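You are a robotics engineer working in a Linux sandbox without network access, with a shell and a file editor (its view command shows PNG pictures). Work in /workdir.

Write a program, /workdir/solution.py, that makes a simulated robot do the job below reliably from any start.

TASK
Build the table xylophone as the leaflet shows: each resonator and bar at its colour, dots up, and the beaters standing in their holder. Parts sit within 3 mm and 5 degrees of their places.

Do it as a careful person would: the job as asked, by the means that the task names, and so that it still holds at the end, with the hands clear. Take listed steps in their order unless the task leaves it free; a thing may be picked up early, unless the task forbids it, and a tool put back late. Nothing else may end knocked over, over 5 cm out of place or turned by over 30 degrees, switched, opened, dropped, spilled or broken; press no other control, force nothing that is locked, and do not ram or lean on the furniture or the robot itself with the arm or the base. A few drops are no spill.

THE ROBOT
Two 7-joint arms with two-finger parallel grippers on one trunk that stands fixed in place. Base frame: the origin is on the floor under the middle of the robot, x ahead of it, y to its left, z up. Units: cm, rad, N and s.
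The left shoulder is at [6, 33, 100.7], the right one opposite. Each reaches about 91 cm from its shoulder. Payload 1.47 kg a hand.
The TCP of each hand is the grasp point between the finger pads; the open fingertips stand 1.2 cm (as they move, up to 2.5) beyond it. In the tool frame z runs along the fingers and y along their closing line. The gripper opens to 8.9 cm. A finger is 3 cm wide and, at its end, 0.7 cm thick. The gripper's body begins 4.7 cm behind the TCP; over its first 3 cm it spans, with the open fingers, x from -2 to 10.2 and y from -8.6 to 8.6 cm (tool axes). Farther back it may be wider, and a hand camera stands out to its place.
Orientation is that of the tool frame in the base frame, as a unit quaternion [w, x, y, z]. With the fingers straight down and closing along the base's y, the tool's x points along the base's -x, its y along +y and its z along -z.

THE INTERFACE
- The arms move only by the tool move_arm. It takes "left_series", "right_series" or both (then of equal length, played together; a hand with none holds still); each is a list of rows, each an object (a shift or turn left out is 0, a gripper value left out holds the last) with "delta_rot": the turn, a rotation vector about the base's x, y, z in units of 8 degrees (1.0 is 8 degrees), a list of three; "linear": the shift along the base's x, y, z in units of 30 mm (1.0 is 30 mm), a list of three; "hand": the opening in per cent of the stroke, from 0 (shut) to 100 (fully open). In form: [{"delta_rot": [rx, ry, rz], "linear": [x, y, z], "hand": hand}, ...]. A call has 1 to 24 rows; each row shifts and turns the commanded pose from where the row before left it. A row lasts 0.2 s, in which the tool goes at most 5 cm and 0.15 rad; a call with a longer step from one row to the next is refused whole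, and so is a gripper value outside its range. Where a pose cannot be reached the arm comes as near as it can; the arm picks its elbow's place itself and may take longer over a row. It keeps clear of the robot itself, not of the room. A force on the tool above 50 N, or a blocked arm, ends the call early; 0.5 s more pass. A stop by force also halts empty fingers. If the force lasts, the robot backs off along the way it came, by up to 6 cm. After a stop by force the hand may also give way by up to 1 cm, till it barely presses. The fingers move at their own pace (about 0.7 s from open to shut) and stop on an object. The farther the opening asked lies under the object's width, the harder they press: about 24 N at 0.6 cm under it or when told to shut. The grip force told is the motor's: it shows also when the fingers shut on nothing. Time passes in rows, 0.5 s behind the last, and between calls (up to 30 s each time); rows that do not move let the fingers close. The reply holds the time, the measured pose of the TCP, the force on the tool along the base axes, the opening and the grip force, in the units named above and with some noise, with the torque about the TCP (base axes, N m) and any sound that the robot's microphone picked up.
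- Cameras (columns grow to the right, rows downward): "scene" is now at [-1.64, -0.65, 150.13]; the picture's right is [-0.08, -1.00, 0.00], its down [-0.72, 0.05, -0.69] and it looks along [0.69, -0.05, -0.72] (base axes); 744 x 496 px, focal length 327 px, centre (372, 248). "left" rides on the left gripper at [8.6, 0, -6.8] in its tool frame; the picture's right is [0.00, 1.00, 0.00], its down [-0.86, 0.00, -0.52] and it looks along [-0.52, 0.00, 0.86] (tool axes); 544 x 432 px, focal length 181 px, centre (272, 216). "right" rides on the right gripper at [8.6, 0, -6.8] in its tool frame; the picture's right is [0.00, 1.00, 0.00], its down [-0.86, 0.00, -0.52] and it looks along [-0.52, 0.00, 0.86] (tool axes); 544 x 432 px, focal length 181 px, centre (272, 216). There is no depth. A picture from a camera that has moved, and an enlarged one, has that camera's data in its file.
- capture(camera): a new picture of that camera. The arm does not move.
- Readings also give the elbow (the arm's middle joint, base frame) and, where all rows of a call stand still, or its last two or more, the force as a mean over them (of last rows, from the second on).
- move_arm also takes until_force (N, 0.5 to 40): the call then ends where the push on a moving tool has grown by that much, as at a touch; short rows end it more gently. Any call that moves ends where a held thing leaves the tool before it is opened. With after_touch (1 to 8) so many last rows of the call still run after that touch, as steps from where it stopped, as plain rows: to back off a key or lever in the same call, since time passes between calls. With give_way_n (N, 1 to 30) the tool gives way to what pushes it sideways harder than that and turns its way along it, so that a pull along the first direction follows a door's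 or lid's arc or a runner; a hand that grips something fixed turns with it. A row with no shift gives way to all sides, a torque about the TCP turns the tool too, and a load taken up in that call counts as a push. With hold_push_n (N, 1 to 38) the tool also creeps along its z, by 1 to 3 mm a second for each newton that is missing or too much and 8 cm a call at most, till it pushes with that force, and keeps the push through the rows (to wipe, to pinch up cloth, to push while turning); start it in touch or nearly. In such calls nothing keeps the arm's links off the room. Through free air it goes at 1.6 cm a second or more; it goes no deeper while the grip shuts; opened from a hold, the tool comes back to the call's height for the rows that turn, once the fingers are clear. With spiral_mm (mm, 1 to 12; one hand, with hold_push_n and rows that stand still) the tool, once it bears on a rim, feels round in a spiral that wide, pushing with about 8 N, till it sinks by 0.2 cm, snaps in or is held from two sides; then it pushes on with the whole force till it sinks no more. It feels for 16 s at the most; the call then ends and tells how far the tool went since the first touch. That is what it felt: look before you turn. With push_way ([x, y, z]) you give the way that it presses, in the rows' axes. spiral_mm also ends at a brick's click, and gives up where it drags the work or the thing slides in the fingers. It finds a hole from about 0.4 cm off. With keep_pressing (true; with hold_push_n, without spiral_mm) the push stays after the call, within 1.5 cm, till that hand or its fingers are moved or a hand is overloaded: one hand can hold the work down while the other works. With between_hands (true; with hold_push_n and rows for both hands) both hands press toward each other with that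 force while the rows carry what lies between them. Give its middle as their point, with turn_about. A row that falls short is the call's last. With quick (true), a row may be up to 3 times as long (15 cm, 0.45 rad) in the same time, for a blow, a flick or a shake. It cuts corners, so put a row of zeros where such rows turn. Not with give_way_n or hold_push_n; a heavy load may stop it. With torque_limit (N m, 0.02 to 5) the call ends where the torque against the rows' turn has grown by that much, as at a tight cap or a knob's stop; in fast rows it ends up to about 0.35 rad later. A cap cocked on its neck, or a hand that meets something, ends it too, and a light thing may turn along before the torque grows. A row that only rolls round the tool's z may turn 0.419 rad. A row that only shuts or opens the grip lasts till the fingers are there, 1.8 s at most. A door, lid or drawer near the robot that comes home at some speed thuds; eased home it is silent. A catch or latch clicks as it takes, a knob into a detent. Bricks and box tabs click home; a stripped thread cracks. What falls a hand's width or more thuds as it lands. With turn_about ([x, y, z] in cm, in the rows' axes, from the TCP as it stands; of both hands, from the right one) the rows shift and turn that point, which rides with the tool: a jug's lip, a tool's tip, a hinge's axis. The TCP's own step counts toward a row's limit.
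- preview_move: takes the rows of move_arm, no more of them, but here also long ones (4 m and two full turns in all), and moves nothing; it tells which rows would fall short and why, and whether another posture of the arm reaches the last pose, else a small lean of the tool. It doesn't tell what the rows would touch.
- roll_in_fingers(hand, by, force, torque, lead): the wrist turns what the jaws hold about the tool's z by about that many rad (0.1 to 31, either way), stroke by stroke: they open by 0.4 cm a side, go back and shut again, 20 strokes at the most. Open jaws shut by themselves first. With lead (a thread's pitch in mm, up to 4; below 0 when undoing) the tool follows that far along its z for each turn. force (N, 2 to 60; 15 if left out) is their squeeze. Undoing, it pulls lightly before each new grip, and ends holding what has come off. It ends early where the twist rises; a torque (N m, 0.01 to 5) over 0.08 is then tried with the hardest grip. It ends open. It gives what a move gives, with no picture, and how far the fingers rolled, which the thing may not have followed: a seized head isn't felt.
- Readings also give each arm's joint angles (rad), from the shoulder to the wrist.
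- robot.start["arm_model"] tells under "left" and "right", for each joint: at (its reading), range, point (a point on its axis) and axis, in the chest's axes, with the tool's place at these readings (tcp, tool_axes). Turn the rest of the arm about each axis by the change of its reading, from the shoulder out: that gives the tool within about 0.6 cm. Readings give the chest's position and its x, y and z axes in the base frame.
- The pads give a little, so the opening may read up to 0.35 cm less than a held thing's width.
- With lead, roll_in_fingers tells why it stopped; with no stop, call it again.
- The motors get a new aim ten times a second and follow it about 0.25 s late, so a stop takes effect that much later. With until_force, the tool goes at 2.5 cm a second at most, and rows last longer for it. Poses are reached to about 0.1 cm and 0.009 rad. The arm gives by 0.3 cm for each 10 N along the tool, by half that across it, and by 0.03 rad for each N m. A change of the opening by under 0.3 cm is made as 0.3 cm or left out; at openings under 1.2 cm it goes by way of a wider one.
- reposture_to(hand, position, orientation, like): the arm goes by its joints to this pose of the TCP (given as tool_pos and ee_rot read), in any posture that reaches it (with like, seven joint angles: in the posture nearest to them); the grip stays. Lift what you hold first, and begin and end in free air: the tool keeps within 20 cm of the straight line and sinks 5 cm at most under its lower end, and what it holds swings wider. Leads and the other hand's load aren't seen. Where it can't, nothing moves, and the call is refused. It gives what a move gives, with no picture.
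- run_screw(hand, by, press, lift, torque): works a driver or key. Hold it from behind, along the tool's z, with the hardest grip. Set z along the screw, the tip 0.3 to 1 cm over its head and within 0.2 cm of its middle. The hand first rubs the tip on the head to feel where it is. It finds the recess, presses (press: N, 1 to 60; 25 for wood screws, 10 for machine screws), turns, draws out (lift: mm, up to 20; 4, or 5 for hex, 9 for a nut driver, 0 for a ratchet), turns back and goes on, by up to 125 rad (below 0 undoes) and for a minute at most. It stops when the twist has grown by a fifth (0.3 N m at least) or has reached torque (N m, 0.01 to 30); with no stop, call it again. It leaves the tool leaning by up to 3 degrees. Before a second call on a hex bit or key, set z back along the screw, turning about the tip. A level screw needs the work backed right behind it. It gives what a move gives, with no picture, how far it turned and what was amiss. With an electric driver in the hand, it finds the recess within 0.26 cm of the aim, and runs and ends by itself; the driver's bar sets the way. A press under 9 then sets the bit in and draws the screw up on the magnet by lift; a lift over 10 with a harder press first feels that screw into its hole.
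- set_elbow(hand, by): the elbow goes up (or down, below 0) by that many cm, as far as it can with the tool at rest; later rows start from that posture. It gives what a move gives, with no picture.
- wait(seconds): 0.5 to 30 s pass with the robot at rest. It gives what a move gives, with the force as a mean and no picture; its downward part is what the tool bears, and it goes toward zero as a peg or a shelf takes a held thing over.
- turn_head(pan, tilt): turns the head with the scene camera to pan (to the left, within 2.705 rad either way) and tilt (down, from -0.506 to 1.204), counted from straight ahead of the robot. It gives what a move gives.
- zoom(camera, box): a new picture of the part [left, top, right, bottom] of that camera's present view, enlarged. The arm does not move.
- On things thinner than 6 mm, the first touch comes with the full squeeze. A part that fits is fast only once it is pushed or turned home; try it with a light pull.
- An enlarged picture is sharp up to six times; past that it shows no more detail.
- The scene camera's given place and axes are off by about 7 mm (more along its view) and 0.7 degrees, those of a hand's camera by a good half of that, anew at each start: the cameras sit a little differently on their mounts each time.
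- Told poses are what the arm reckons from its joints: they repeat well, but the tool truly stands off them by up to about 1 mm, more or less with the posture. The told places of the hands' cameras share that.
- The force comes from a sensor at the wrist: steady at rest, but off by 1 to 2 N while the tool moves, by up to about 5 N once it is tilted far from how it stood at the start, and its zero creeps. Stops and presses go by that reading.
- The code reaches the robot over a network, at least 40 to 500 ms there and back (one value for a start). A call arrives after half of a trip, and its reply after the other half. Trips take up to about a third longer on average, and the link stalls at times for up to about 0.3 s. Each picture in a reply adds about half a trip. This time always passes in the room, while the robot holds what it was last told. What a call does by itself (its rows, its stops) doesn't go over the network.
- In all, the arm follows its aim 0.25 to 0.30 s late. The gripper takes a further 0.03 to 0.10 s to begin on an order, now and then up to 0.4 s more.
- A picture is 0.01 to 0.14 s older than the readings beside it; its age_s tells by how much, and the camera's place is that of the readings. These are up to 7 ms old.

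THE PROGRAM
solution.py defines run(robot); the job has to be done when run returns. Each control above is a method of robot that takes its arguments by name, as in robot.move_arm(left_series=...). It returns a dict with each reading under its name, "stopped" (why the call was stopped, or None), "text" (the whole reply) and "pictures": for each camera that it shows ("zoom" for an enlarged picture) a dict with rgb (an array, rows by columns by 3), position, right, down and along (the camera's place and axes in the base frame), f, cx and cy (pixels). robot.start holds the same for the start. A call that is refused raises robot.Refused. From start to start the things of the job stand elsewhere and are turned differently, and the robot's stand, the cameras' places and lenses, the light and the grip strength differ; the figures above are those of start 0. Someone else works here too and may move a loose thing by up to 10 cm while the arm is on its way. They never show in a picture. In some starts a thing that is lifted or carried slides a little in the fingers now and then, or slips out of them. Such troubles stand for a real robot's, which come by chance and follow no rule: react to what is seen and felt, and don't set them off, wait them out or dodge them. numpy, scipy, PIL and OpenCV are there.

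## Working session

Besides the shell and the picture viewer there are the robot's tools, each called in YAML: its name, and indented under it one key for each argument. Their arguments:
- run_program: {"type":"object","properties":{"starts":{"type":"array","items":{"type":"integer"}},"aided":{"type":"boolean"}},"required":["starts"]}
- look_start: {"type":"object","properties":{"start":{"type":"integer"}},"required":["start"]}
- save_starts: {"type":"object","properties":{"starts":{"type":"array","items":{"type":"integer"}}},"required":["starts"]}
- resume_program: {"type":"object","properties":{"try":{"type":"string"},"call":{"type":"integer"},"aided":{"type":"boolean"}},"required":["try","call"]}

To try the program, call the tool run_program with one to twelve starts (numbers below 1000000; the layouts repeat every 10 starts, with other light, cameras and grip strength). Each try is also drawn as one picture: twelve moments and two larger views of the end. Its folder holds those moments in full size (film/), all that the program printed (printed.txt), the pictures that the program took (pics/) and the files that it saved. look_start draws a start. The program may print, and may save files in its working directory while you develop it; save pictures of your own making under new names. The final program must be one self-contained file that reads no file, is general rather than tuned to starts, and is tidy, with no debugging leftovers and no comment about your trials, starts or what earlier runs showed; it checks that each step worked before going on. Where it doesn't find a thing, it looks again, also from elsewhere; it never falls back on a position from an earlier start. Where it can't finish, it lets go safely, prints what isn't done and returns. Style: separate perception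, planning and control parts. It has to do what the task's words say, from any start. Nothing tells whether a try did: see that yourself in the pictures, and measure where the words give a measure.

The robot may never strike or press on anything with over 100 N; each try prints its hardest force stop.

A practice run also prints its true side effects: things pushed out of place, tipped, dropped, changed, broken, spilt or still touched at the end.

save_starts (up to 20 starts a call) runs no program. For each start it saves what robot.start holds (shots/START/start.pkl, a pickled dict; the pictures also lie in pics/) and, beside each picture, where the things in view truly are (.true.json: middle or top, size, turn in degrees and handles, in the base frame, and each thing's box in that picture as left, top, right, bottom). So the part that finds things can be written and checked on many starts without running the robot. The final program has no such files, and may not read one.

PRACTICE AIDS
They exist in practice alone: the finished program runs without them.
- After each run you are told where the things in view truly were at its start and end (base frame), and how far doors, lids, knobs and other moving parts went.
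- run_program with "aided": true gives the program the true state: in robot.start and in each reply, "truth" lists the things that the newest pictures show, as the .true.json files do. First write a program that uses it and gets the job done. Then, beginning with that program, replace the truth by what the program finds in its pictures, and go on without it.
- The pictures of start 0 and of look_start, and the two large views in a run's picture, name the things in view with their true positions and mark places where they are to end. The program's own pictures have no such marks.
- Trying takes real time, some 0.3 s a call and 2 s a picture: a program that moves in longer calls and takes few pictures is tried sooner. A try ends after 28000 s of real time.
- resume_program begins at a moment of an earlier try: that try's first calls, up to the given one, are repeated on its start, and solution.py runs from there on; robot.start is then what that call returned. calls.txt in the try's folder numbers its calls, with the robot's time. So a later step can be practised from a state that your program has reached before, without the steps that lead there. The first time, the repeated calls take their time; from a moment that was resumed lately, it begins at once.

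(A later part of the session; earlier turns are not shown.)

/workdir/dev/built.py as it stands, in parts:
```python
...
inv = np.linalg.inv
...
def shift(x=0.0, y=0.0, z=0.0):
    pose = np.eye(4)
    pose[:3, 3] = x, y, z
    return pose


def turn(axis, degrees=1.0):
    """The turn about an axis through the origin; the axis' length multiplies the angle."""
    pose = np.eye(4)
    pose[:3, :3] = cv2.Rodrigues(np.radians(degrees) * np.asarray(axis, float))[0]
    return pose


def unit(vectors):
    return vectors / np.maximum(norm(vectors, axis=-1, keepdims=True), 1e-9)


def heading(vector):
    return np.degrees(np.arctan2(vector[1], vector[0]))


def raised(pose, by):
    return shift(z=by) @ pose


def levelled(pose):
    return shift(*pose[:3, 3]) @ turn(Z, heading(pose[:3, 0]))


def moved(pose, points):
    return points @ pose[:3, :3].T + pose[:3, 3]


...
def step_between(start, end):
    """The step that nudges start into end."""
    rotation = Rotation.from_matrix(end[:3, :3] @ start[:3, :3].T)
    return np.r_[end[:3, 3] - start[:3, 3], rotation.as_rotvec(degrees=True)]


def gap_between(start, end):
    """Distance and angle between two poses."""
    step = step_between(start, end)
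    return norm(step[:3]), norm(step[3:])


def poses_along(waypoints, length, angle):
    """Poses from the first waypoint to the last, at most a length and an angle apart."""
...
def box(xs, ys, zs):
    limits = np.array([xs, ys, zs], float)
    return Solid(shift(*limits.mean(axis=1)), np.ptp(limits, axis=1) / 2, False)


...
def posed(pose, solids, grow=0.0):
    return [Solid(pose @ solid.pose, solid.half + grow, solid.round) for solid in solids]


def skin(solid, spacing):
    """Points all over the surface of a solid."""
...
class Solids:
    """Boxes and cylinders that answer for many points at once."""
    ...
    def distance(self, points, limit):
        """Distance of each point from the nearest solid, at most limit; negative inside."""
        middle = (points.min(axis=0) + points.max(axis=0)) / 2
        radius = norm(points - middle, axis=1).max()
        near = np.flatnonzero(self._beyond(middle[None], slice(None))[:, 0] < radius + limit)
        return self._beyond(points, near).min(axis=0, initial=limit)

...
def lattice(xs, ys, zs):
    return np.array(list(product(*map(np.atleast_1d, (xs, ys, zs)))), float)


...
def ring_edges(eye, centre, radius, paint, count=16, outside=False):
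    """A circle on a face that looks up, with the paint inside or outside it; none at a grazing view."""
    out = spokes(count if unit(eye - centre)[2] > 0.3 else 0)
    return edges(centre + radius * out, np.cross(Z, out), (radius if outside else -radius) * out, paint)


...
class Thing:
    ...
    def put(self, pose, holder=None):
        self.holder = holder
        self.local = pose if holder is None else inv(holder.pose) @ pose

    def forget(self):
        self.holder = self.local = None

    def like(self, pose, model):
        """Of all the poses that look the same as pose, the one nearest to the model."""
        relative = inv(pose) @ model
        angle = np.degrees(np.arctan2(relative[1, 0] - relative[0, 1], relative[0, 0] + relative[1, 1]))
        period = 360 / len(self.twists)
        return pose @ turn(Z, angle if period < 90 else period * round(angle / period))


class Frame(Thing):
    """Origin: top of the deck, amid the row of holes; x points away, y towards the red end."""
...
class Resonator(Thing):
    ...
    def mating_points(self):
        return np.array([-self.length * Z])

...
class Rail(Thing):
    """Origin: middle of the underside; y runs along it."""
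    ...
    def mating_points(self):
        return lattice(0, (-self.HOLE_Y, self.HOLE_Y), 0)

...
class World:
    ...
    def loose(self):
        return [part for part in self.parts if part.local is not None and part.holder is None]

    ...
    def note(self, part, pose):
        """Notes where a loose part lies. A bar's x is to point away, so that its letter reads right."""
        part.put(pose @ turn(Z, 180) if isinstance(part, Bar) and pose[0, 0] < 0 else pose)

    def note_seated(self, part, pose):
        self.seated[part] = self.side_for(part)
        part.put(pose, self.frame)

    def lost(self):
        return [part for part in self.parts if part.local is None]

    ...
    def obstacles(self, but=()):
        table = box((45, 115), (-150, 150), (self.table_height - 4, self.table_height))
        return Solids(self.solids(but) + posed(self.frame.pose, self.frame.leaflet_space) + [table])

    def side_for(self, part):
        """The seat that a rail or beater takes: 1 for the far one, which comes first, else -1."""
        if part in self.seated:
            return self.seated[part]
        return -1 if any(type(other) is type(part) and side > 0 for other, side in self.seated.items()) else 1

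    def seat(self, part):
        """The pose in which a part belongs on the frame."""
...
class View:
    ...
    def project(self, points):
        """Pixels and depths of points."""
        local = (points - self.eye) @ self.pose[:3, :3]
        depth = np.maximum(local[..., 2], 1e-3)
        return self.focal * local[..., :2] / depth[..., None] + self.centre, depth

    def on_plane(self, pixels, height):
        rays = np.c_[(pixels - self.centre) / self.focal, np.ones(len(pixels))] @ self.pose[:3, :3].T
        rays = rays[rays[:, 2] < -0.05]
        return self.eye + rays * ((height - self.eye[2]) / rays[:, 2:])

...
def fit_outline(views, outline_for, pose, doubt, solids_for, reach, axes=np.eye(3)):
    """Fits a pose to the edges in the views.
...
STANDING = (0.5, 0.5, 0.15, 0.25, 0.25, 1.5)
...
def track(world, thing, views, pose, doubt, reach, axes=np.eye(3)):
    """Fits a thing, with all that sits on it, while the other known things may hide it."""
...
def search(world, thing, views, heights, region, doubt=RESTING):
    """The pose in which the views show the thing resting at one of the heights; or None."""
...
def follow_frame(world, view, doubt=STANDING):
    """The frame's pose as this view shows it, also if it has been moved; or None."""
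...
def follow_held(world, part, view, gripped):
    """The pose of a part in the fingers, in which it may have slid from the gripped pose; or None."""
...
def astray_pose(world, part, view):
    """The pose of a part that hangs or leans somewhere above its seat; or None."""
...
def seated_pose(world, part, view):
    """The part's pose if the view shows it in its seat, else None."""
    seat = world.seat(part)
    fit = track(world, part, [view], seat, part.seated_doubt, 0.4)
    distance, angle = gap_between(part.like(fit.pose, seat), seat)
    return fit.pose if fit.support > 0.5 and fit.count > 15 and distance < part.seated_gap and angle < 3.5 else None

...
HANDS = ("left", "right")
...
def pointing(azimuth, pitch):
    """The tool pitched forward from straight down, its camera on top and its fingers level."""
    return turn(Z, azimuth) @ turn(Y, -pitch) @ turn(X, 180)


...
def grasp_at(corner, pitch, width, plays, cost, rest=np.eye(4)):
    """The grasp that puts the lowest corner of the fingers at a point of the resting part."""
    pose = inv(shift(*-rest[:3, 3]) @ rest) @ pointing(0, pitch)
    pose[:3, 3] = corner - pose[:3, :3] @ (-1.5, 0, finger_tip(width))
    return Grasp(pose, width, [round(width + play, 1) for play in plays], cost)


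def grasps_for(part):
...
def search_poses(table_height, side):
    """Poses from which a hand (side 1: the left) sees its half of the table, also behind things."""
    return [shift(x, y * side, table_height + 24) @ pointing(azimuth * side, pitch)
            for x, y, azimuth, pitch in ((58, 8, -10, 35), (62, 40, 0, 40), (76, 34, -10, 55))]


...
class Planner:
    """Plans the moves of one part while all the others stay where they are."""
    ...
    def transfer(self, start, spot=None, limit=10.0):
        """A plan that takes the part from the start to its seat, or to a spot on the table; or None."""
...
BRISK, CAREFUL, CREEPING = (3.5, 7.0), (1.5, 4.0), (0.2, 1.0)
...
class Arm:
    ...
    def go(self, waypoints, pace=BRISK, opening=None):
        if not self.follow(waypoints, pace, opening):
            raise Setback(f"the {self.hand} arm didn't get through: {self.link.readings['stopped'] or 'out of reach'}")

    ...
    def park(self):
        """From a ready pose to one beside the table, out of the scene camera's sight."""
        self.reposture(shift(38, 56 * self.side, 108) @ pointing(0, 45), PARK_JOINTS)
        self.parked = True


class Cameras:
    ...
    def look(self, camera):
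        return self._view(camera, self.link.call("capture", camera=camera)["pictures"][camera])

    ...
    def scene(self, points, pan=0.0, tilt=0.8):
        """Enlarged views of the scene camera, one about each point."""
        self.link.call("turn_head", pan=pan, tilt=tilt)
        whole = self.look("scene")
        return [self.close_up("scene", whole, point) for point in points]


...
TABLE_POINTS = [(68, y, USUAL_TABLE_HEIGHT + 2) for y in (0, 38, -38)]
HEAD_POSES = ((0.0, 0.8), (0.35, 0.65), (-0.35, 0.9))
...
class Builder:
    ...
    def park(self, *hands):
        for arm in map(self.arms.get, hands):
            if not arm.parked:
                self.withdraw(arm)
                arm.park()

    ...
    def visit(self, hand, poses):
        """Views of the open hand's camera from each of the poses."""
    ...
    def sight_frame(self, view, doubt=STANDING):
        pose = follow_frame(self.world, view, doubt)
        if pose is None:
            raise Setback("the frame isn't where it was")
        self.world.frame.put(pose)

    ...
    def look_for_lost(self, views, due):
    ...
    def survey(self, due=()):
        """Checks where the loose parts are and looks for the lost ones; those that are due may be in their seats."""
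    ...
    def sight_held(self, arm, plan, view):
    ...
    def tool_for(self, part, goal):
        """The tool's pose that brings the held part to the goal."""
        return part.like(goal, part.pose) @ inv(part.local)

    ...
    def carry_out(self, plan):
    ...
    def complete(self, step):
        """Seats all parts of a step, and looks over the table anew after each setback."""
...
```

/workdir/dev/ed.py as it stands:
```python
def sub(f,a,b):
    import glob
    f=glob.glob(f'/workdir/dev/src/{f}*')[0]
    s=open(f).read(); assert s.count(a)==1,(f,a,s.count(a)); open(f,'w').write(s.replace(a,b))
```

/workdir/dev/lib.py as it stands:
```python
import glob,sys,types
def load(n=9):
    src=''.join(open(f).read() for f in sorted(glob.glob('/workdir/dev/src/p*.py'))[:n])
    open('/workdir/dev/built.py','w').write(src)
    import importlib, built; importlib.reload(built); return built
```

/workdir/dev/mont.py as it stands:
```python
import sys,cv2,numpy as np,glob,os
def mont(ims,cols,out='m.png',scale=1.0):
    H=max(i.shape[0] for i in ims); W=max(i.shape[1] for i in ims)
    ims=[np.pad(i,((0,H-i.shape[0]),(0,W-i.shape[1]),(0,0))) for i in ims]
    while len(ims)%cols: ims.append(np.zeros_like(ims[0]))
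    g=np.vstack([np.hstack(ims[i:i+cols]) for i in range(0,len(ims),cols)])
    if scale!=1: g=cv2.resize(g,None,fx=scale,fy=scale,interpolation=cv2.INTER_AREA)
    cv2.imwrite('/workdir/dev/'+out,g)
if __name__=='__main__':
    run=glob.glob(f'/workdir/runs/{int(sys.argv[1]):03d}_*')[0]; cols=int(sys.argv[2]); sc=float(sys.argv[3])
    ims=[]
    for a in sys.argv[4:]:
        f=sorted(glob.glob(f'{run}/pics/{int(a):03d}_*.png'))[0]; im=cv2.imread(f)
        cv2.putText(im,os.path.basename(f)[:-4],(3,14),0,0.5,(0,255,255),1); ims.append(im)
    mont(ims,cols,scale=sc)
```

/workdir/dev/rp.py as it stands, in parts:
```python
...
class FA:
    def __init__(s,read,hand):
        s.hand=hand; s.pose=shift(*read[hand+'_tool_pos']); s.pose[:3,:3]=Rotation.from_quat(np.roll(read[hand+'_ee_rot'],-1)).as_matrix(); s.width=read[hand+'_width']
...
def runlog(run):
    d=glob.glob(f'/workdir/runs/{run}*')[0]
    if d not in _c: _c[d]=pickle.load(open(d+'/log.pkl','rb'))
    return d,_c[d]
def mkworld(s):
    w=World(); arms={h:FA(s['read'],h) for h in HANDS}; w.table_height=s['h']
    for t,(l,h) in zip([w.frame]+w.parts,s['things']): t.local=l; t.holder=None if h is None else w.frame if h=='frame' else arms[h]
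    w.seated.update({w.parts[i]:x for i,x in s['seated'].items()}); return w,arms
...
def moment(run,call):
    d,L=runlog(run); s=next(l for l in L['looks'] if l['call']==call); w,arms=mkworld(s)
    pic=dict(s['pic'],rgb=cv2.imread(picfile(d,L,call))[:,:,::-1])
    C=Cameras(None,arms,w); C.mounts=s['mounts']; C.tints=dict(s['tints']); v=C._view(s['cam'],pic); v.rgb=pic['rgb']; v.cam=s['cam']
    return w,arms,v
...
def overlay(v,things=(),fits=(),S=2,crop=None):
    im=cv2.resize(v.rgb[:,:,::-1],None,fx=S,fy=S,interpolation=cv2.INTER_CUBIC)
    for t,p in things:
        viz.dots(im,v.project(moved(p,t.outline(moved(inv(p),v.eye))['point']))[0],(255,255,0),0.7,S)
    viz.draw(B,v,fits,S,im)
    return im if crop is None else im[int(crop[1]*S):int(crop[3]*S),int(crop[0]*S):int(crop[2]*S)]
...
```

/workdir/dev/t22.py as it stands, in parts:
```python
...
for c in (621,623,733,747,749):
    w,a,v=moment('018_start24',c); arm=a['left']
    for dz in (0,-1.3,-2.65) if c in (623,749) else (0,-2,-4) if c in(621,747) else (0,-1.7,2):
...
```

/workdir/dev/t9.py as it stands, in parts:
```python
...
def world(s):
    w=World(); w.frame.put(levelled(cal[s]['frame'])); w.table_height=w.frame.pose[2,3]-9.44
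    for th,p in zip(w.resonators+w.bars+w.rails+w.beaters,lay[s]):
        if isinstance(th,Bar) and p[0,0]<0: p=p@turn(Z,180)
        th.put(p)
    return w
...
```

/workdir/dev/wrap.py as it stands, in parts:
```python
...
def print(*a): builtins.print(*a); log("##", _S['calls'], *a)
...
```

View /workdir/dev/m.png

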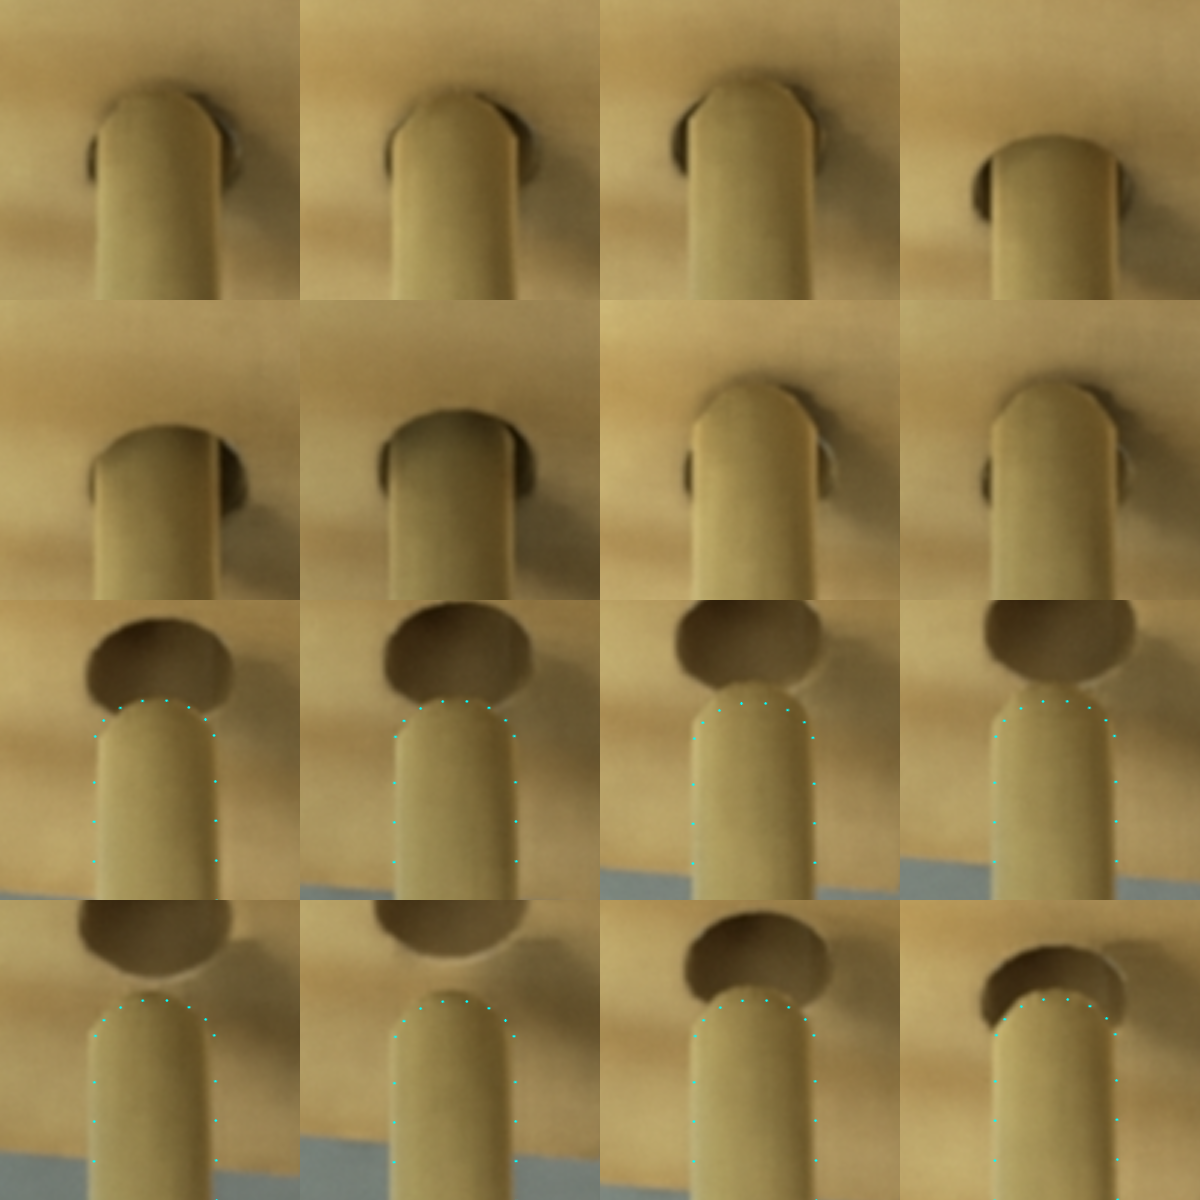

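```bash
cd /workdir/dev; cat > t24.py <<'E'
from rp import *
LEVEL=(0.5,0.5,0.01,0.02,0.02,1.5)
for run,cs in (('018_start23',(492,494,621,871,1007)),('018_start24',(473,632,634,779)),('018_start26',(505,629,684)),('018_start27',(432,)),('018_start21',(469,522))):
    d,L=runlog(run); looks=[l['call'] for l in L['looks']]
    first=min(c for c,s in L['states'].items() if sum(i>=10 for i in s['seated'])==8); ref=levelled(L['states'][first]['things'][0][0])
    for c in cs:
        c=min(k for k in looks if k>=c); w,a,v=moment(run,c); w.frame.put(ref); out=[]
        for doubt in (STANDING,LEVEL):
            p=follow_frame(w,v,doubt); f=track(w,w.frame,[v],p,doubt,0.2); out.append(f"{step_between(ref,p)} s{f.support:.2f}")
            hs=[]
            for side in (1,-1):
                c0=moved(p,w.frame.HOLDER_HOLE*(side,1,1)); ray=unit(c0-v.eye); z=w.table_height+Frame.HEIGHT-3
                g=shift(*(c0+ray*(z-c0[2])/ray[2])); h=fit_outline([v],lambda eye:ring_edges(eye,np.zeros(3),.5,'dark',40),g,(.5,.5,1e-3,1e-3,1e-3,1e-3),lambda p,v:[],0.5)
                hs.append(f"{(h.pose-g)[:2,3]}n{h.count}")
            out+=hs
        print(run[-2:],c,v.cam[0],*out)
E
python3 t24.py; for s in 23 24 25 26; do grep -h -B1 -A0 "left the tool" /workdir/runs/018_start$s/out.txt | grep -v "^##" | cut -c1-105; done
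```

```text
23 492 r [-0.18 -0.21  0.08 -0.4   0.46  0.22] s0.67 [ 0.01 -0.01]n40 [0. 0.]n0 [ 0.21  0.32 -0.12 -0.02  0.    0.19] s0.57 [-0.09 -0.49]n40 [0. 0.]n0
23 494 r [-0.35 -0.26  0.07 -0.28  0.4   1.06] s0.66 [-0.09 -0.14]n40 [ 0.03 -0.  ]n40 [ 0.02 -0.16 -0.13 -0.   -0.    0.47] s0.64 [ 0.01 -0.06]n40 [0.   0.01]n40
23 621 r [-0.21 -0.17  0.08 -0.45  0.6   0.15] s0.68 [0.05 0.01]n40 [0. 0.]n0 [ 0.27  0.25 -0.12 -0.01  0.   -0.17] s0.59 [-0.05 -0.37]n40 [0. 0.]n0
23 871 r [ 0.12 -0.19 -0.19 -0.26 -0.26 -0.47] s0.55 [0.11 0.06]n39 [0. 0.]n0 [ 0.13 -0.15 -0.13 -0.   -0.   -0.47] s0.55 [0.19 0.06]n39 [0. 0.]n0
23 1008 r [-0.03 -0.17  0.05 -0.58  0.22 -0.12] s0.63 [-0.   -0.06]n40 [0. 0.]n0 [ 0.21  0.25 -0.12 -0.   -0.   -0.01] s0.57 [-0.01 -0.42]n40 [0. 0.]n0
24 473 r [-0.37 -0.25  0.17 -0.2   0.45  0.64] s0.68 [-0.08 -0.09]n40 [ 0.05 -0.01]n29 [-0.11 -0.27 -0.   -0.   -0.    0.38] s0.60 [-0.01 -0.04]n40 [0.01 0.02]n29
24 632 l [-0.09 -0.01  0.09 -0.41  0.23 -0.55] s0.70 [ 0.02 -0.01]n34 [ 0.11 -0.04]n40 [ 0.17  0.05  0.01 -0.02  0.   -0.48] s0.64 [-0.01 -0.2 ]n34 [-0.01 -0.23]n40
24 634 l [-0.26 -0.07  0.25 -0.14  0.51 -0.49] s0.72 [ 0.15 -0.02]n33 [ 0.21 -0.03]n15 [ 0.25  0.03  0.01 -0.02  0.   -0.71] s0.65 [ 0.  -0.2]n33 [-0.02 -0.26]n15
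24 780 r [-0.18 -0.42  0.08 -0.34  0.41  0.09] s0.64 [-0.04 -0.08]n20 [-0.02 -0.1 ]n40 [-0.09 -0.21 -0.   -0.    0.    0.54] s0.66 [ 0.03 -0.11]n20 [-0.01 -0.03]n40
26 505 r [-0.03 -0.2   0.24 -0.61  0.36 -0.5 ] s0.76 [-0.01 -0.05]n40 [0. 0.]n0 [ 0.17  0.15  0.09 -0.01  0.   -0.15] s0.70 [-0.08 -0.42]n40 [0. 0.]n0
26 629 r [-0.29 -0.37  0.35 -0.11  0.59  0.32] s0.70 [-0.01  0.  ]n40 [0. 0.]n0 [ 0.24  0.18  0.1  -0.02 -0.   -0.13] s0.61 [-0.16 -0.48]n40 [0. 0.]n0
26 685 r [-0.04 -0.23  0.21 -0.29  0.26 -0.43] s0.69 [-0.08 -0.08]n30 [-0.02 -0.13]n40 [ 0.06 -0.17  0.09 -0.   -0.   -0.09] s0.77 [ 0.03 -0.07]n29 [ 0.   -0.06]n40
27 432 r [ 0.    0.11 -0.08 -0.33  0.02 -0.08] s0.76 [-0.09 -0.2 ]n40 [0. 0.]n0 [ 0.18  0.39 -0.23  0.   -0.01  0.09] s0.69 [-0.11 -0.49]n40 [0. 0.]n0
21 469 r [-0.38 -0.36  0.22  0.12  0.34  0.41] s0.72 [-0.02 -0.02]n40 [0. 0.]n0 [ 0.22  0.05 -0.08 -0.01 -0.01 -0.26] s0.52 [-0.13 -0.38]n40 [-0.14 -0.35]n3
21 523 r [-0.11 -0.1   0.12  0.28 -0.2   0.29] s0.67 [-0.09 -0.28]n26 [-0.01 -0.27]n40 [ 0.01 -0.07 -0.1   0.   -0.    0.31] s0.46 [ 0.01 -0.17]n25 [ 0.   -0.17]n40
  37 t78 move l n3 [ 57.27 -32.01  85.87] az-46.2 p49.9 r-0.1 w3.48 F[0.0, 0.5, -0.7]   
  38 t79 move l n22 [ 57.25 -32.03  94.95] az-46.2 p50.0 r-0.0 w2.48 F[-0.2, 0.4, -0.3]  stopped in row 4
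--
  75 t142 move l n1 [66.26 33.59 82.91] az-12.8 p49.9 r-0.2 w3.32 F[0.0, 0.4, 0.0]   
  76 t144 move l n3 [66.22 33.64 84.93] az-12.8 p49.9 r-0.2 w2.28 F[-0.1, 0.6, -0.4]  stopped in row 3 (l
--
 384 t678 move r n3 [ 74.8  -44.73  79.19] az-5.6 p55.5 r0.1 w3.2 F[0.1, -0.4, -0.3]   
 385 t680 move r n21 [ 75.41 -37.17  92.63] az-3.7 p55.6 r-0.0 w2.2 F[0.4, -0.8, 0.3]  stopped in row 8 (
  36 t73 move l n3 [ 57.28 -32.16  85.75] az-43.6 p50.1 r-0.0 w3.48 F[0.1, -0.7, -0.3]   
  37 t74 move l n23 [ 57.15 -32.21  94.86] az-43.6 p50.1 r-0.0 w2.48 F[-0.2, -0.6, 0.4]  stopped in row 4
  37 t77 move l n3 [ 52.59 -27.94  85.65] az-45.2 p50.2 r0.3 w3.33 F[0.4, -0.2, -0.5]   
  38 t79 move l n22 [ 58.94 -16.06  94.79] az-37.9 p50.5 r0.1 w2.55 F[0.5, 0.3, 0.0]  stopped in row 9 (l
  68 t125 move l n3 [59.4  31.41 84.98] az-7.3 p50.0 r-0.2 w3.36 F[1.3, -1.0, -0.1]   
  69 t126 move l n15 [59.39 31.26 95.28] az-7.3 p50.2 r-0.2 w2.43 F[1.3, -1.1, 0.0]  stopped in row 3 (le
--
 292 t516 move r n1 [ 73.87 -38.51  77.22] az0.2 p56.1 r-0.2 w3.2 F[0.2, -0.2, 0.6]   
 293 t517 move r n3 [ 73.85 -38.5   79.24] az0.1 p56.1 r-0.2 w2.21 F[0.3, 0.1, 0.0]  stopped in row 3 (ri
--
 413 t714 move l n3 [72.03 47.04 79.1 ] az12.0 p56.1 r0.1 w3.2 F[-0.1, -0.3, -1.6]   
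 414 t716 move l n24 [72.13 46.12 92.63] az12.0 p56.1 r0.1 w2.21 F[-0.2, -0.6, -0.7]  stopped in row 6 (l
--
 456 t780 move r n3 [ 74.19 -32.05  79.14] az3.5 p56.2 r-0.1 w3.2 F[0.3, -0.1, -0.7]   
 457 t781 move r n14 [ 74.13 -32.05  88.27] az3.4 p56.1 r-0.0 w2.24 F[-0.1, 0.1, 0.1]  stopped in row 4 (
```

```bash
cd /workdir/dev; python3 - <<'E'
from ed import sub
# ---- things
sub('p2','''    held_doubt = (0.1, 0.1, 0.25, 0.4, 1.0, 0.1)
''','''    held_doubt = (0.1, 0.1, 0.12, 0.4, 1.0, 0.1)
''')
sub('p2','''        xs = np.array([-half + 0.5, -0.72 * half''','''        ends = box((half - 2, half + 1), (-self.HALF_WIDTH - 1, self.HALF_WIDTH + 1), (-self.THICKNESS - 1, -0.2))
        self.keep_out = [ends] + posed(turn(Z, 180), [ends])
        xs = np.array([-half + 0.5, -0.72 * half''')
sub('p2','''    def obstacles(self, but=()):
        table = box((45, 115), (-150, 150), (self.table_height - 4, self.table_height))
        return Solids(self.solids(but) + posed(self.frame.pose, self.frame.leaflet_space) + [table])
''','''    def obstacles(self, but=(), ahead=False):
        """What the hands keep clear of; or, looking ahead, what they will once all bars are on."""
        table = box((45, 115), (-150, 150), (self.table_height - 4, self.table_height))
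        solids = self.solids([*but, *self.bars * ahead]) + posed(self.frame.pose, self.frame.leaflet_space) + [table]
        for bar in self.bars:
            if ahead or bar in self.seated:
                solids += posed(self.seat(bar), bar.keep_out + bar.solids * ahead)
        return Solids(solids)
''')
# ---- perception
sub('p3','''def follow_held(world, part, view, gripped):
    """The pose of a part in the fingers, in which it may have slid from the gripped pose; or None."""
    axes, doubt = gripped[:3, :3], np.array(part.held_doubt)
    fit = track(world, part, [view], gripped, doubt, 0.4, axes)
''','''def follow_held(world, part, views, gripped):
    """The pose of a part in the fingers, in which it may have slid from the gripped pose; or None."""
    axes, doubt = gripped[:3, :3], np.array(part.held_doubt)
    fit = track(world, part, views, gripped, doubt, 0.4, axes)
''')
sub('p3','fits = [track(world, part, [view], pose, doubt * (2, 1, 2, 1, 3, 1)','fits = [track(world, part, views, pose, doubt * (2, 1, 2, 1, 3, 1)')
sub('p3','''def by_touch(part''','''def follow_hole(world, beater, view):
    """The frame's pose, level and at its own height, shifted so that the beater's hole is where the view shows it."""
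    frame, hole = world.frame, world.frame.HOLDER_HOLE * (world.side_for(beater), 1, 1)
    spot, = view.on_plane(view.project(moved(frame.pose, hole[None]))[0], world.table_height + frame.HEIGHT + hole[2])
    stick = posed(beater.pose, beater.solids, 0.1)
    fit = fit_outline([view], lambda eye: ring_edges(eye, np.zeros(3), 0.5, "dark", 40), shift(*spot),
                      (0.5, 0.5, 1e-3, 1e-3, 1e-3, 1e-3), lambda pose, view: stick, 0.5)
    found = fit.pose if fit.support > 0.4 and fit.count > 10 else shift(*spot)
    return found @ turn(Z, heading(frame.pose[:3, 0])) @ shift(*-hole)


def by_touch(part''')
# ---- job
sub('p6','''    def sight_held(self, arm, plan, view):
        pose = follow_held(self.world, plan.part, view, arm''','''    def sight_held(self, arm, plan, *views):
        pose = follow_held(self.world, plan.part, views, arm''')
E
sed -n 44,75p /workdir/runs/018_start25/out.txt | cut -c1-150; grep "look" /workdir/runs/018_start25/out.txt | awk '{print $1 substr($3,1,1)}' | tr '\n' ' '; grep "^==\|^##" /workdir/runs/018_start25/out.txt | cut -c1-150
```

```text
  38 t79 move l n22 [ 58.94 -16.06  94.79] az-37.9 p50.5 r0.1 w2.55 F[0.5, 0.3, 0.0]  stopped in row 9 (left hand): the held thing left the tool; the 
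## 38 Trying again: the left arm didn't get through: stopped in row 9 (left hand): the held thing left the tool; the commanded pose is now the measure
  39 t81 move l n6 [ 58.86 -16.09 106.  ] az-37.9 p50.5 r0.1 w2.55 F[0.2, -0.2, -0.4]   
  40 t84 repo l n0 [ 37.97  56.   108.03] az0.4 p45.1 r-0.3 w2.55 F[0.3, -0.1, -0.4]   
  42 look scene
  43 look scene
  44 look scene
  45 look scene
       follow_frame frame [ 0.01  0.   -0.06  0.03  0.    0.  ] s1.00 n395
== 45 cpu28 orange resonator left c0.2/0.0  pick [61.25 31.52 82.78] az-4.2 p50.0 r0.0 o5.0 place [76.44 11.63 86.36] az-9.5 p50.0 r-0.0
  46 t92 repo l n0 [ 60.02  31.56 105.93] az-4.1 p50.0 r0.0 w2.55 F[0.2, -0.2, -0.5]   
  47 t95 move l n8 [61.27 31.45 91.83] az-4.5 p49.8 r-0.1 w4.96 F[0.6, -0.6, -0.4]   
  48 look left
       follow_loose orange resonator [ 0.05  0.09 -0.01  0.    0.   -0.  ] s0.90 n91
  49 t97 move l n6 [61.28 31.59 85.33] az-4.5 p49.8 r-0.1 w4.96 F[0.4, -0.3, -0.3]   
  50 look left
       follow_loose orange resonator [ 0.01 -0.03 -0.01 -0.    0.   -0.  ] s0.98 n99
  51 t98 move l n2 [61.27 31.59 85.32] az-4.5 p49.8 r-0.1 w4.96 F[0.6, -0.2, -0.2]   
  52 t100 move l n8 [61.3  31.52 82.74] az-4.5 p49.8 r-0.1 w4.96 F[0.5, -0.2, -0.6] G  
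  53 t102 move l n1 [61.29 31.52 82.75] az-4.5 p49.8 r-0.1 w3.47 F[0.3, -0.3, -0.3]   
  54 t103 move l n3 [61.32 31.61 84.69] az-4.5 p49.8 r-0.1 w3.47 F[0.6, 0.0, -0.8]   
  55 t107 move l n16 [76.45 11.49 93.5 ] az-9.8 p50.0 r0.2 w3.47 F[0.3, -0.4, -0.7]   
  56 look left
       follow_held orange resonator [ 0.01 -0.01 -0.06  0.    0.01 -0.  ] s0.89 n82
       follow_frame frame [-0.05  0.    0.03  0.01  0.07 -0.12] s0.99 n243
  57 t108 move l n2 [76.37 11.53 92.76] az-9.8 p49.9 r0.2 w3.47 F[0.4, -0.3, -0.6]   
  58 t109 move l n2 [76.39 11.72 92.78] az-9.8 p50.0 r0.2 w3.47 F[0.6, -0.5, -1.0]   
  59 t114 move l n24 [76.4  11.67 87.93] az-9.6 p50.0 r0.1 w3.47 F[0.4, -0.3, -0.9] G  
  60 t117 move l n9 [76.41 11.71 86.41] az-9.8 p50.0 r0.2 w3.47 F[0.4, -0.4, -1.1] G  
  61 look left
       follow_held orange resonator [ 0.03  0.    0.03 -0.   -0.01  0.  ] s0.60 n55
  62 t118 move l n1 [76.41 11.72 86.41] az-9.6 p50.0 r0.1 w5.0 F[0.7, -0.2, -0.6]   
4s 5s 8l 10l 15r 17r 21s 22s 24s 25s 26s 27s 30l 32l 42s 43s 44s 45s 48l 50l 56l 61l 64l 69r 71r 78r 80r 86r 89r 94l 96l 102l 104l 109l 112l 117r 119r 127r 135s 136s 137s 138s == 27 cpu23 red resonator left c0.3/0.0  pick [ 52.53 -27.83  83.68] az-44.8 p50.0 r0.0 o5.0 place [76.43 15.97 86.38] az-19.5 p50.0 r-0.0
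## 38 Trying again: the left arm didn't get through: stopped in row 9 (left hand): the held thing left the tool; the commanded pose is now the measure
== 45 cpu28 orange resonator left c0.2/0.0  pick [61.25 31.52 82.78] az-4.2 p50.0 r0.0 o5.0 place [76.44 11.63 86.36] az-9.5 p50.0 r-0.0
== 64 cpu28 yellow resonator right c0.4/0.0  pick [ 57.52 -48.76  81.98] az-2.8 p50.0 r-0.0 o5.0 place [76.65  6.75 86.43] az40.4 p49.9 r-0.0
== 89 cpu29 green resonator left c0.5/0.0  pick [56.15 48.94 81.58] az4.3 p50.0 r0.0 o5.0 place [76.7   3.62 86.43] az-39.5 p50.0 r0.0
== 112 cpu42 beater 2 right c2.3/0.7 STAGE pick [ 65.44 -18.22  77.19] az82.9 p42.5 r7.5 o1.7 place [55.08 25.87 77.31] az40.0 p42.0 r0.0
## 138 Stopped: no way was found for the red resonator.
## 138 Not in place: red resonator, teal resonator, blue resonator, purple resonator, pink resonator, pin rail 1, pin rail 2, red bar, orange bar, yel
```

```bash
cd /workdir/dev; cat > rv.py <<'E'
# rv.py RUN COLS SCALE crop|- calls... : overlay with all known loose things as of the NEXT state
from rp import *
run=sys.argv[1]; d,L=runlog(run); crop=None if sys.argv[4]=='-' else list(map(int,sys.argv[4].split(','))); ims=[]
for c in map(int,sys.argv[5:]):
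    _,a,v=moment(run,c); k=[k for k in L['states'] if k>=c]; w,_=mkworld(L['states'][min(k)] if k and min(k)<c+12 else L['end'])
    im=overlay(v,[(t,t.pose) for t in w.loose()],S=float(sys.argv[3]),crop=crop).copy(); cv2.putText(im,str(c),(3,14),0,0.5,(0,255,255),1); ims.append(im)
    print(c,'lost',[p.name for p in w.lost()])
mont(ims,int(sys.argv[2]))
E
python3 rv.py 018_start25 3 1.1 100,80,560,440 27 45 138
```

```text
27 lost []
45 lost []
138 lost []
```

View /workdir/dev/m.png

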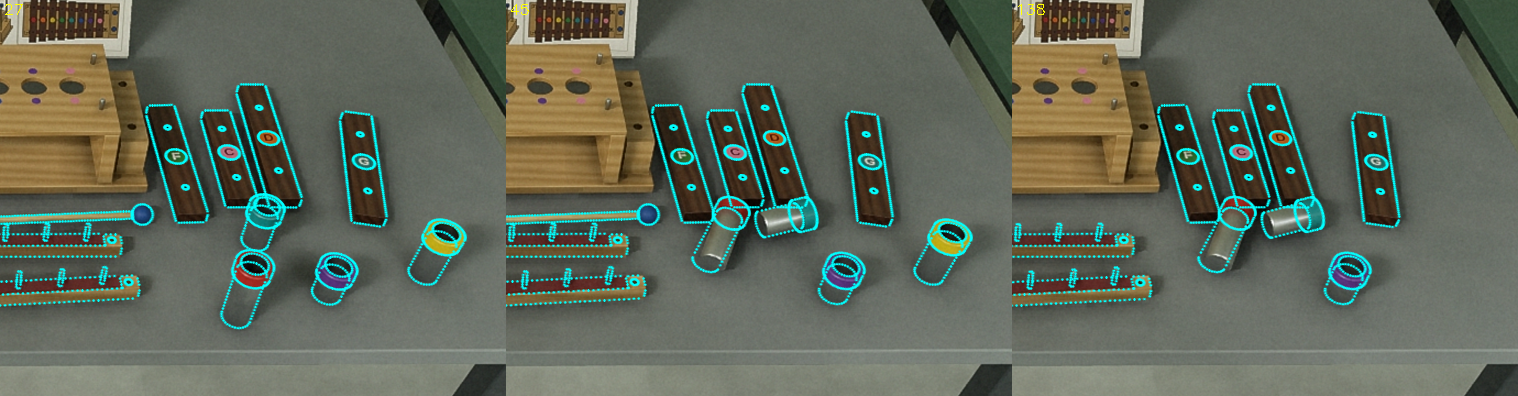

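```bash
cd /workdir/dev; python3 - <<'E'
from ed import sub
# ---- things: lays instead of yaws
sub('p2','''    Each kind gives its solids, its outline, the patches that tell it from other things, a
    key point with its paint, and its rests: how it can lie on a table at height zero.
    A part also gives its twists: the turns about its z that leave it as it was; its entry:
    how far above its seat it begins to engage; and its drop: from how high it may be let go.
    """
''','''    Each kind gives its solids, its outline, the patches that tell it from other things, a
    key point with its paint, and its rests: how it can lie on a table at height zero.
    A part also gives:
    lays           the rests, turned in various ways, in which it may be put down on its way
    twists         the turns about its z that leave it as it was
    mating_points  where it first meets its seat
    entry          how far above its seat it begins to engage
    hold           how far it must have engaged to be let go
    drop           from how high above its seat it may be let go
    held_doubt     how far off it may be in the fingers, and seated_doubt in its seat
    seated_gap     how far from its seat it may be seen and still count as seated
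    """
''')
sub('p2','''class Thing:
''','''def yawed(rest, yaws):
    return [turn(Z, yaw) @ rest for yaw in yaws]


class Thing:
''')
sub('p2','''        self.twists, self.yaws, self.entry = range(0, 360, 10), (0,), self.length - self.COLLAR
''','''        self.lays = self.rests[:1] + yawed(self.rests[1], range(-80, 81, 40))
        self.twists, self.entry = range(0, 360, 10), self.length - self.COLLAR
''')
sub('p2','''        self.twists, self.yaws, self.entry, self.drop = (0, 180), (-15, 0, 15), 1.3, 0.15
''','''        self.lays = yawed(self.rests[0], (-15, 0, 15))
        self.twists, self.entry, self.drop = (0, 180), 1.3, 0.15
''')
sub('p2','''        self.twists, self.yaws, self.entry, self.drop = (0,), range(-45, 46, 15), Rail.TOP - Rail.FELT, 0.45
''','''        self.lays = yawed(self.rests[0], range(-45, 46, 15))
        self.twists, self.entry, self.drop = (0,), Rail.TOP - Rail.FELT, 0.45
''')
sub('p2','''        self.twists, self.yaws, self.entry, self.drop = np.arange(0, 360, 7.5), range(-80, 81, 20), Frame.HOLDER_DEPTH, 1.5
''','''        self.lays = yawed(self.rests[0], range(-80, 81, 20))
        self.twists, self.entry, self.drop = np.arange(0, 360, 7.5), Frame.HOLDER_DEPTH, 1.5
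''')
sub('p3','''def by_touch(part, eye, height):
    """A held part's pose, moved along the line of sight so that its end is at a height that was felt."""
    end, = moved(part.pose, part.mating_points())
    ray = unit(end - eye)
    return shift(*ray * np.clip((height - end[2]) / ray[2], -1.5, 1.5)) @ part.pose
''','''def by_touch(part, pose, eye, height):
    """A held part's pose, moved along the line of sight so that its end is at a height that it touched."""
    end, = moved(pose, part.mating_points())
    ray, error = unit(end - eye), height - end[2]
    return shift(*ray * error / ray[2]) @ pose if abs(error) < 0.8 else pose
''')
# ---- planning
sub('p4','''        return ([grasp_at(((pitch - 45) / 100, 0, -1.2), pitch, width, plays, abs(pitch - 50) / 50)
                 for pitch in (50, 58, 42, 34, 26, 66)]
                + [grasp_at((-1.0, 0, -0.95), pitch, width, plays, 0.5, part.rests[1]) for pitch in (55, 45)])
''','''        standing = [grasp_at(((pitch - 45) / 100, 0, -1.2), pitch, width, plays, abs(pitch - 50) / 50)
                    for pitch in (50, 58, 42, 34, 26, 66)]
        lying = [grasp_at((-1.0, 0, way * (1.5 - pitch / 30) - 0.65), pitch, width, plays, 0.5 + abs(pitch - 50) / 100,
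                          turn(Z, 90 - 90 * way) @ part.rests[1])
                 for way, pitches in ((1, (55, 45, 20, 0)), (-1, (40, 20, 0))) for pitch in pitches]
        return standing + lying
''')
sub('p4','''    def __init__(self, world, chains, part, failed=()):
''','''    def __init__(self, world, chains, part, failed=(), ahead=False):
''')
sub('p4','world.obstacles([part]), grasps_for(part)','world.obstacles([part], ahead), grasps_for(part)')
sub('p4','''        part, height = self.part, self.world.table_height
        rest = raised(part.rests[0], height)
        shape = moved(rest, np.concatenate([skin(solid, 2.5) for solid in part.solids]))
        middle = (shape.min(axis=0) + shape.max(axis=0)) / 2 * (1, 1, 0)
        others, found = Solids(self.world.solids([part])), []
        for place, yaw in product(lattice(np.arange(50, 80, 2.5), np.arange(-42, 43, 6), 0), part.yaws):
            move = shift(*place) @ turn(Z, yaw) @ shift(*-middle)
            points = moved(move, shape)
            ends = points[np.r_[points[:, :2].argmin(axis=0), points[:, :2].argmax(axis=0)], :2]
            if all(cv2.pointPolygonTest(area, tuple(end), True) > -0.5 for end in ends):
                found.append((move @ rest, others.distance(points, 5.0).min()))
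        return [(spot, room) for spot, room in found if room > 2.0]

    def by_way_of_table(self, area, limit):
        """A plan that lays the part on a spot from which it can be taken to its seat; or None."""
        start, seat = self.part.pose, self.world.seat(self.part)
''','''        shape = np.concatenate([skin(solid, 2.5) for solid in self.part.solids])
        places = lattice(np.arange(50, 80, 2.5), np.arange(-42, 43, 6), self.world.table_height)
        others, found = Solids(self.world.solids([self.part])), []
        for place, lay in product(places, self.part.lays):
            spot = shift(*place - moved(lay, shape).mean(axis=0) * (1, 1, 0)) @ lay
            points = moved(spot, shape)
            ends = points[np.r_[points[:, :2].argmin(axis=0), points[:, :2].argmax(axis=0)], :2]
            if all(cv2.pointPolygonTest(area, tuple(end), True) > -0.5 for end in ends):
                found.append((spot, others.distance(points, 5.0).min()))
        return [(spot, room) for spot, room in found if room > 2.0]

    def by_way_of_table(self, area, limit, onward=None):
        """A plan that lays the part on a spot from which this or an onward planner gets it to its seat; or None."""
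        start, seat, onward = self.part.pose, self.world.seat(self.part), onward or self
''')
sub('p4','plan = bound < np.inf and self.transfer(spot, limit=limit)','plan = bound < np.inf and onward.transfer(spot, limit=limit)')
sub('p4','''def plan_room(''','''def plan_ahead(world, chains, part, area):
    """A plan that moves a part which will be hard to get at once the bars overhang the table; or None."""
    now, later = Planner(world, chains, part), Planner(world, chains, part, ahead=True)
    if later.transfer(part.pose, limit=2.2):
        return None
    return now.by_way_of_table(area, 3.2, later) or now.by_way_of_table(area, 10.0, later)


def plan_room(''')
sub('p4','''def lookout(''','''def seat_viewpoint(world, part):
    """The nearer hand, and a pose from which it sees a part's seat."""
    x, y, _ = world.seat(part)[:3, 3]
    return HANDS[int(y < 0)], shift(x - 8, y, world.table_height + 25) @ pointing(0, 50)


def lookout(''')
sub('p4','''poses_along([start, first], 2.0, 6.0)[1:] + poses_along([end, last], 2.0, 6.0)[1:]''','''poses_along([start, first], 1.2, 6.0)[1:] + poses_along([end, last], 1.2, 6.0)[1:]''')
# ---- job
sub('p6','''    def look_for_lost(self, views, due):
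        world = self.world
        for part in world.lost():
            pose = search(world, part, views, [world.table_height], within_reach)
            if pose is not None:
                world.note(part, pose)
            elif part in due and (pose := seated_pose(world, part, views[0])) is not None:
                world.note_seated(part, pose)

''','''    def look_for_lost(self, views):
        world = self.world
        for part in world.lost():
            pose = search(world, part, views, [world.table_height], within_reach)
            if pose is not None:
                world.note(part, pose)

    def check_seat(self, part, view):
        """Notes a part that the view shows in its seat, or astray above it; tells whether it is seated."""
        world = self.world
        self.sight_frame(view)
        if (pose := seated_pose(world, part, view)) is not None:
            world.note_seated(part, pose)
        elif (pose := astray_pose(world, part, view)) is not None:
            part.put(pose)
        else:
            part.forget()
        return part in world.seated

''')
sub('p6','''        self.look_for_lost(views, due)
        for pan, tilt in HEAD_POSES[1:]:
            if world.lost():
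                self.look_for_lost(self.cameras.scene(TABLE_POINTS, pan, tilt), due)
        for arm in self.arms.values():
            if any(part in due for part in world.lost()):
                for view in self.visit(arm.hand, search_poses(world.table_height, arm.side)):
                    self.look_for_lost([view], due)
''','''        self.look_for_lost(views)
        for pan, tilt in HEAD_POSES[1:]:
            if world.lost():
                self.look_for_lost(self.cameras.scene(TABLE_POINTS, pan, tilt))
        for part in due:
            if part in world.lost():
                hand, pose = seat_viewpoint(world, part)
                self.check_seat(part, *self.visit(hand, [pose]))
        for arm in self.arms.values():
            if any(part in due for part in world.lost()):
                for view in self.visit(arm.hand, search_poses(world.table_height, arm.side)):
                    self.look_for_lost([view])

    def inspect(self):
        """Looks over the bars and beaters; those that aren't plainly in their seats count as lost."""
        world = self.world
        self.park(*HANDS)
        view, = self.cameras.scene([world.frame.pose[:3, 3]])
        self.sight_frame(view)
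        for part in [part for part in world.bars + world.beaters if seated_pose(world, part, view) is None]:
            del world.seated[part]
            part.forget()
''')
sub('p6','''            arm.go([station], CAREFUL)
        return seated
''','''            arm.go([station], CAREFUL)
        return self.aim_closely(arm, plan, view) if isinstance(part, Beater) else seated

    def aim_closely(self, arm, plan, view):
        """The same for a beater, from a close-up. A stick that grazes the rim swings towards the hand, hence the lead."""
        world, beater = self.world, plan.part
        tip, = moved(beater.pose, beater.mating_points())
        close_up = self.cameras.close_up(arm.hand, view, tip)
        self.sight_held(arm, plan, view, close_up)
        world.frame.put(follow_hole(world, beater, close_up))
        lead = 0.08 * unit((tip - view.eye) * (1, 1, 0))
        return shift(*lead) @ self.tool_for(beater, world.seat(beater))
''')
sub('p6','''            view = self.cameras.look(arm.hand)
            self.sight_held(arm, plan, view)
            seat = part.like''','''            expected, view = part.pose, self.cameras.look(arm.hand)
            self.sight_held(arm, plan, view)
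            seat = part.like''')
sub('p6','''            if isinstance(part, Beater) and len(misses) == 1:
                self.gripped = inv(arm.pose) @ by_touch(part, view.eye, moved(seat, part.mating_points())[0, 2] + part.entry)
''','''            if isinstance(part, Beater):
                rim = moved(seat, part.mating_points())[0, 2] + part.entry
                self.gripped = inv(arm.pose) @ by_touch(part, expected, view.eye, rim)
''')
sub('p6','''            view = self.cameras.look(arm.hand)
            self.sight_frame(view)
            pose = seated_pose(world, part, view)
            if pose is not None:
                return world.note_seated(part, pose)
        pose = astray_pose(world, part, view)
        if pose is None:
            part.forget()
        else:
            part.put(pose)
        raise''','''            if self.check_seat(part, self.cameras.look(arm.hand)):
                return
        raise''')
sub('p6','''    def get_ready(self):
''','''    def clear_overhang(self):
        """Moves the beaters that would be hard to get at once the bars are on."""
        for beater in 2 * self.world.beaters:
            try:
                if beater in self.world.loose() and (plan := plan_ahead(self.world, self.chains, beater, self.area)):
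                    self.carry_out(plan)
            except Setback as setback:
                print(f"Trying again: {setback}.")
                self.survey()

    def get_ready(self):
''')
sub('p6','''        for step in (world.resonators[:4], world.resonators[4:], world.rails, world.bars[:4], world.bars[4:], world.beaters):
            self.complete(step)
''','''        for step in (world.resonators[:4], world.resonators[4:], world.rails):
            self.complete(step)
        self.clear_overhang()
        for _ in range(2):
            for step in (world.bars[:4], world.bars[4:], world.beaters):
                self.complete(step)
            self.inspect()
''')
E
sed -i 's/def follow_held(world, part, view, gripped):/def follow_held(world, part, view, gripped):/' wrap.py
cat > t25.py <<'E'
from rp import *
# inspection check on scene views with bars seated
for run in sys.argv[1:]:
    d,L=runlog(run); prev=None
    for l in L['looks']:
        if l['cam']=='scene' and prev is not None and prev['cam']=='scene' and prev['pic']['f']<400 and len(l['seated'])>=14:
            w,a,v=moment(run,l['call']); w.frame.put(follow_frame(w,v)); out=[]
            for p in w.bars+w.beaters:
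                if p in w.seated:
                    seat=w.seat(p); f=track(w,p,[v],seat,p.seated_doubt,0.4); g=gap_between(p.like(f.pose,seat),seat)
                    out.append(f"{p.name[:2]}{'' if seated_pose(w,p,v) is not None else '!!'} s{f.support:.2f} n{f.count} {g[0]:.2f}")
            print(run[-2:],l['call'],' | '.join(out))
        prev=l
E
python3 t25.py 018_start21 018_start23 018_start24 018_start26 018_start27 | awk 'NR%2==1'
```

```text
23 390 re s0.89 n133 0.21 | or s0.94 n175 0.16 | ye s0.92 n163 0.11 | gr s0.88 n115 0.21
23 728 re s0.86 n131 0.18 | or s0.94 n186 0.11 | ye s0.93 n164 0.04 | gr s0.92 n143 0.12 | te s0.89 n147 0.07 | bl s0.94 n144 0.03 | pu s0.92 n137 0.02 | pi s0.91 n110 0.07
23 990 re s0.86 n131 0.18 | or s0.93 n185 0.11 | ye s0.93 n164 0.04 | gr s0.93 n145 0.12 | te s0.87 n143 0.08 | bl s0.94 n149 0.03 | pu s0.92 n138 0.02 | pi s0.92 n115 0.07
23 1242 re s0.87 n132 0.18 | or s0.93 n186 0.11 | ye s0.93 n166 0.04 | gr s0.93 n145 0.12 | te s0.88 n144 0.07 | bl s0.93 n146 0.03 | pu s0.92 n141 0.02 | pi s0.92 n114 0.07
23 1547 re s0.87 n132 0.19 | or s0.93 n185 0.12 | ye s0.93 n163 0.04 | gr s0.93 n142 0.12 | te s0.88 n145 0.07 | bl s0.94 n149 0.03 | pu s0.92 n136 0.02 | pi s0.90 n111 0.06 | be s0.99 n78 0.22
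24 742 re s0.95 n142 0.24 | or s0.91 n181 0.15 | ye s0.95 n190 0.19 | gr s0.91 n164 0.12 | te s0.91 n144 0.09 | bl s0.94 n168 0.09 | pu s0.90 n150 0.06 | pi s0.82 n96 0.07 | be s0.96 n80 0.49
26 462 re s0.93 n145 0.09 | or s0.88 n173 0.06 | ye s0.94 n179 0.02 | gr s0.95 n172 0.02 | te s0.97 n172 0.07 | bl s0.88 n148 0.07 | pu s0.91 n129 0.11
27 463 re s0.95 n145 0.14 | or s0.85 n166 0.05 | ye s0.81 n147 0.07 | gr s0.92 n168 0.09 | te s0.92 n146 0.03 | bl s0.88 n129 0.03 | pu s0.88 n134 0.06 | pi s0.87 n94 0.15 | be s1.00 n79 0.46
```

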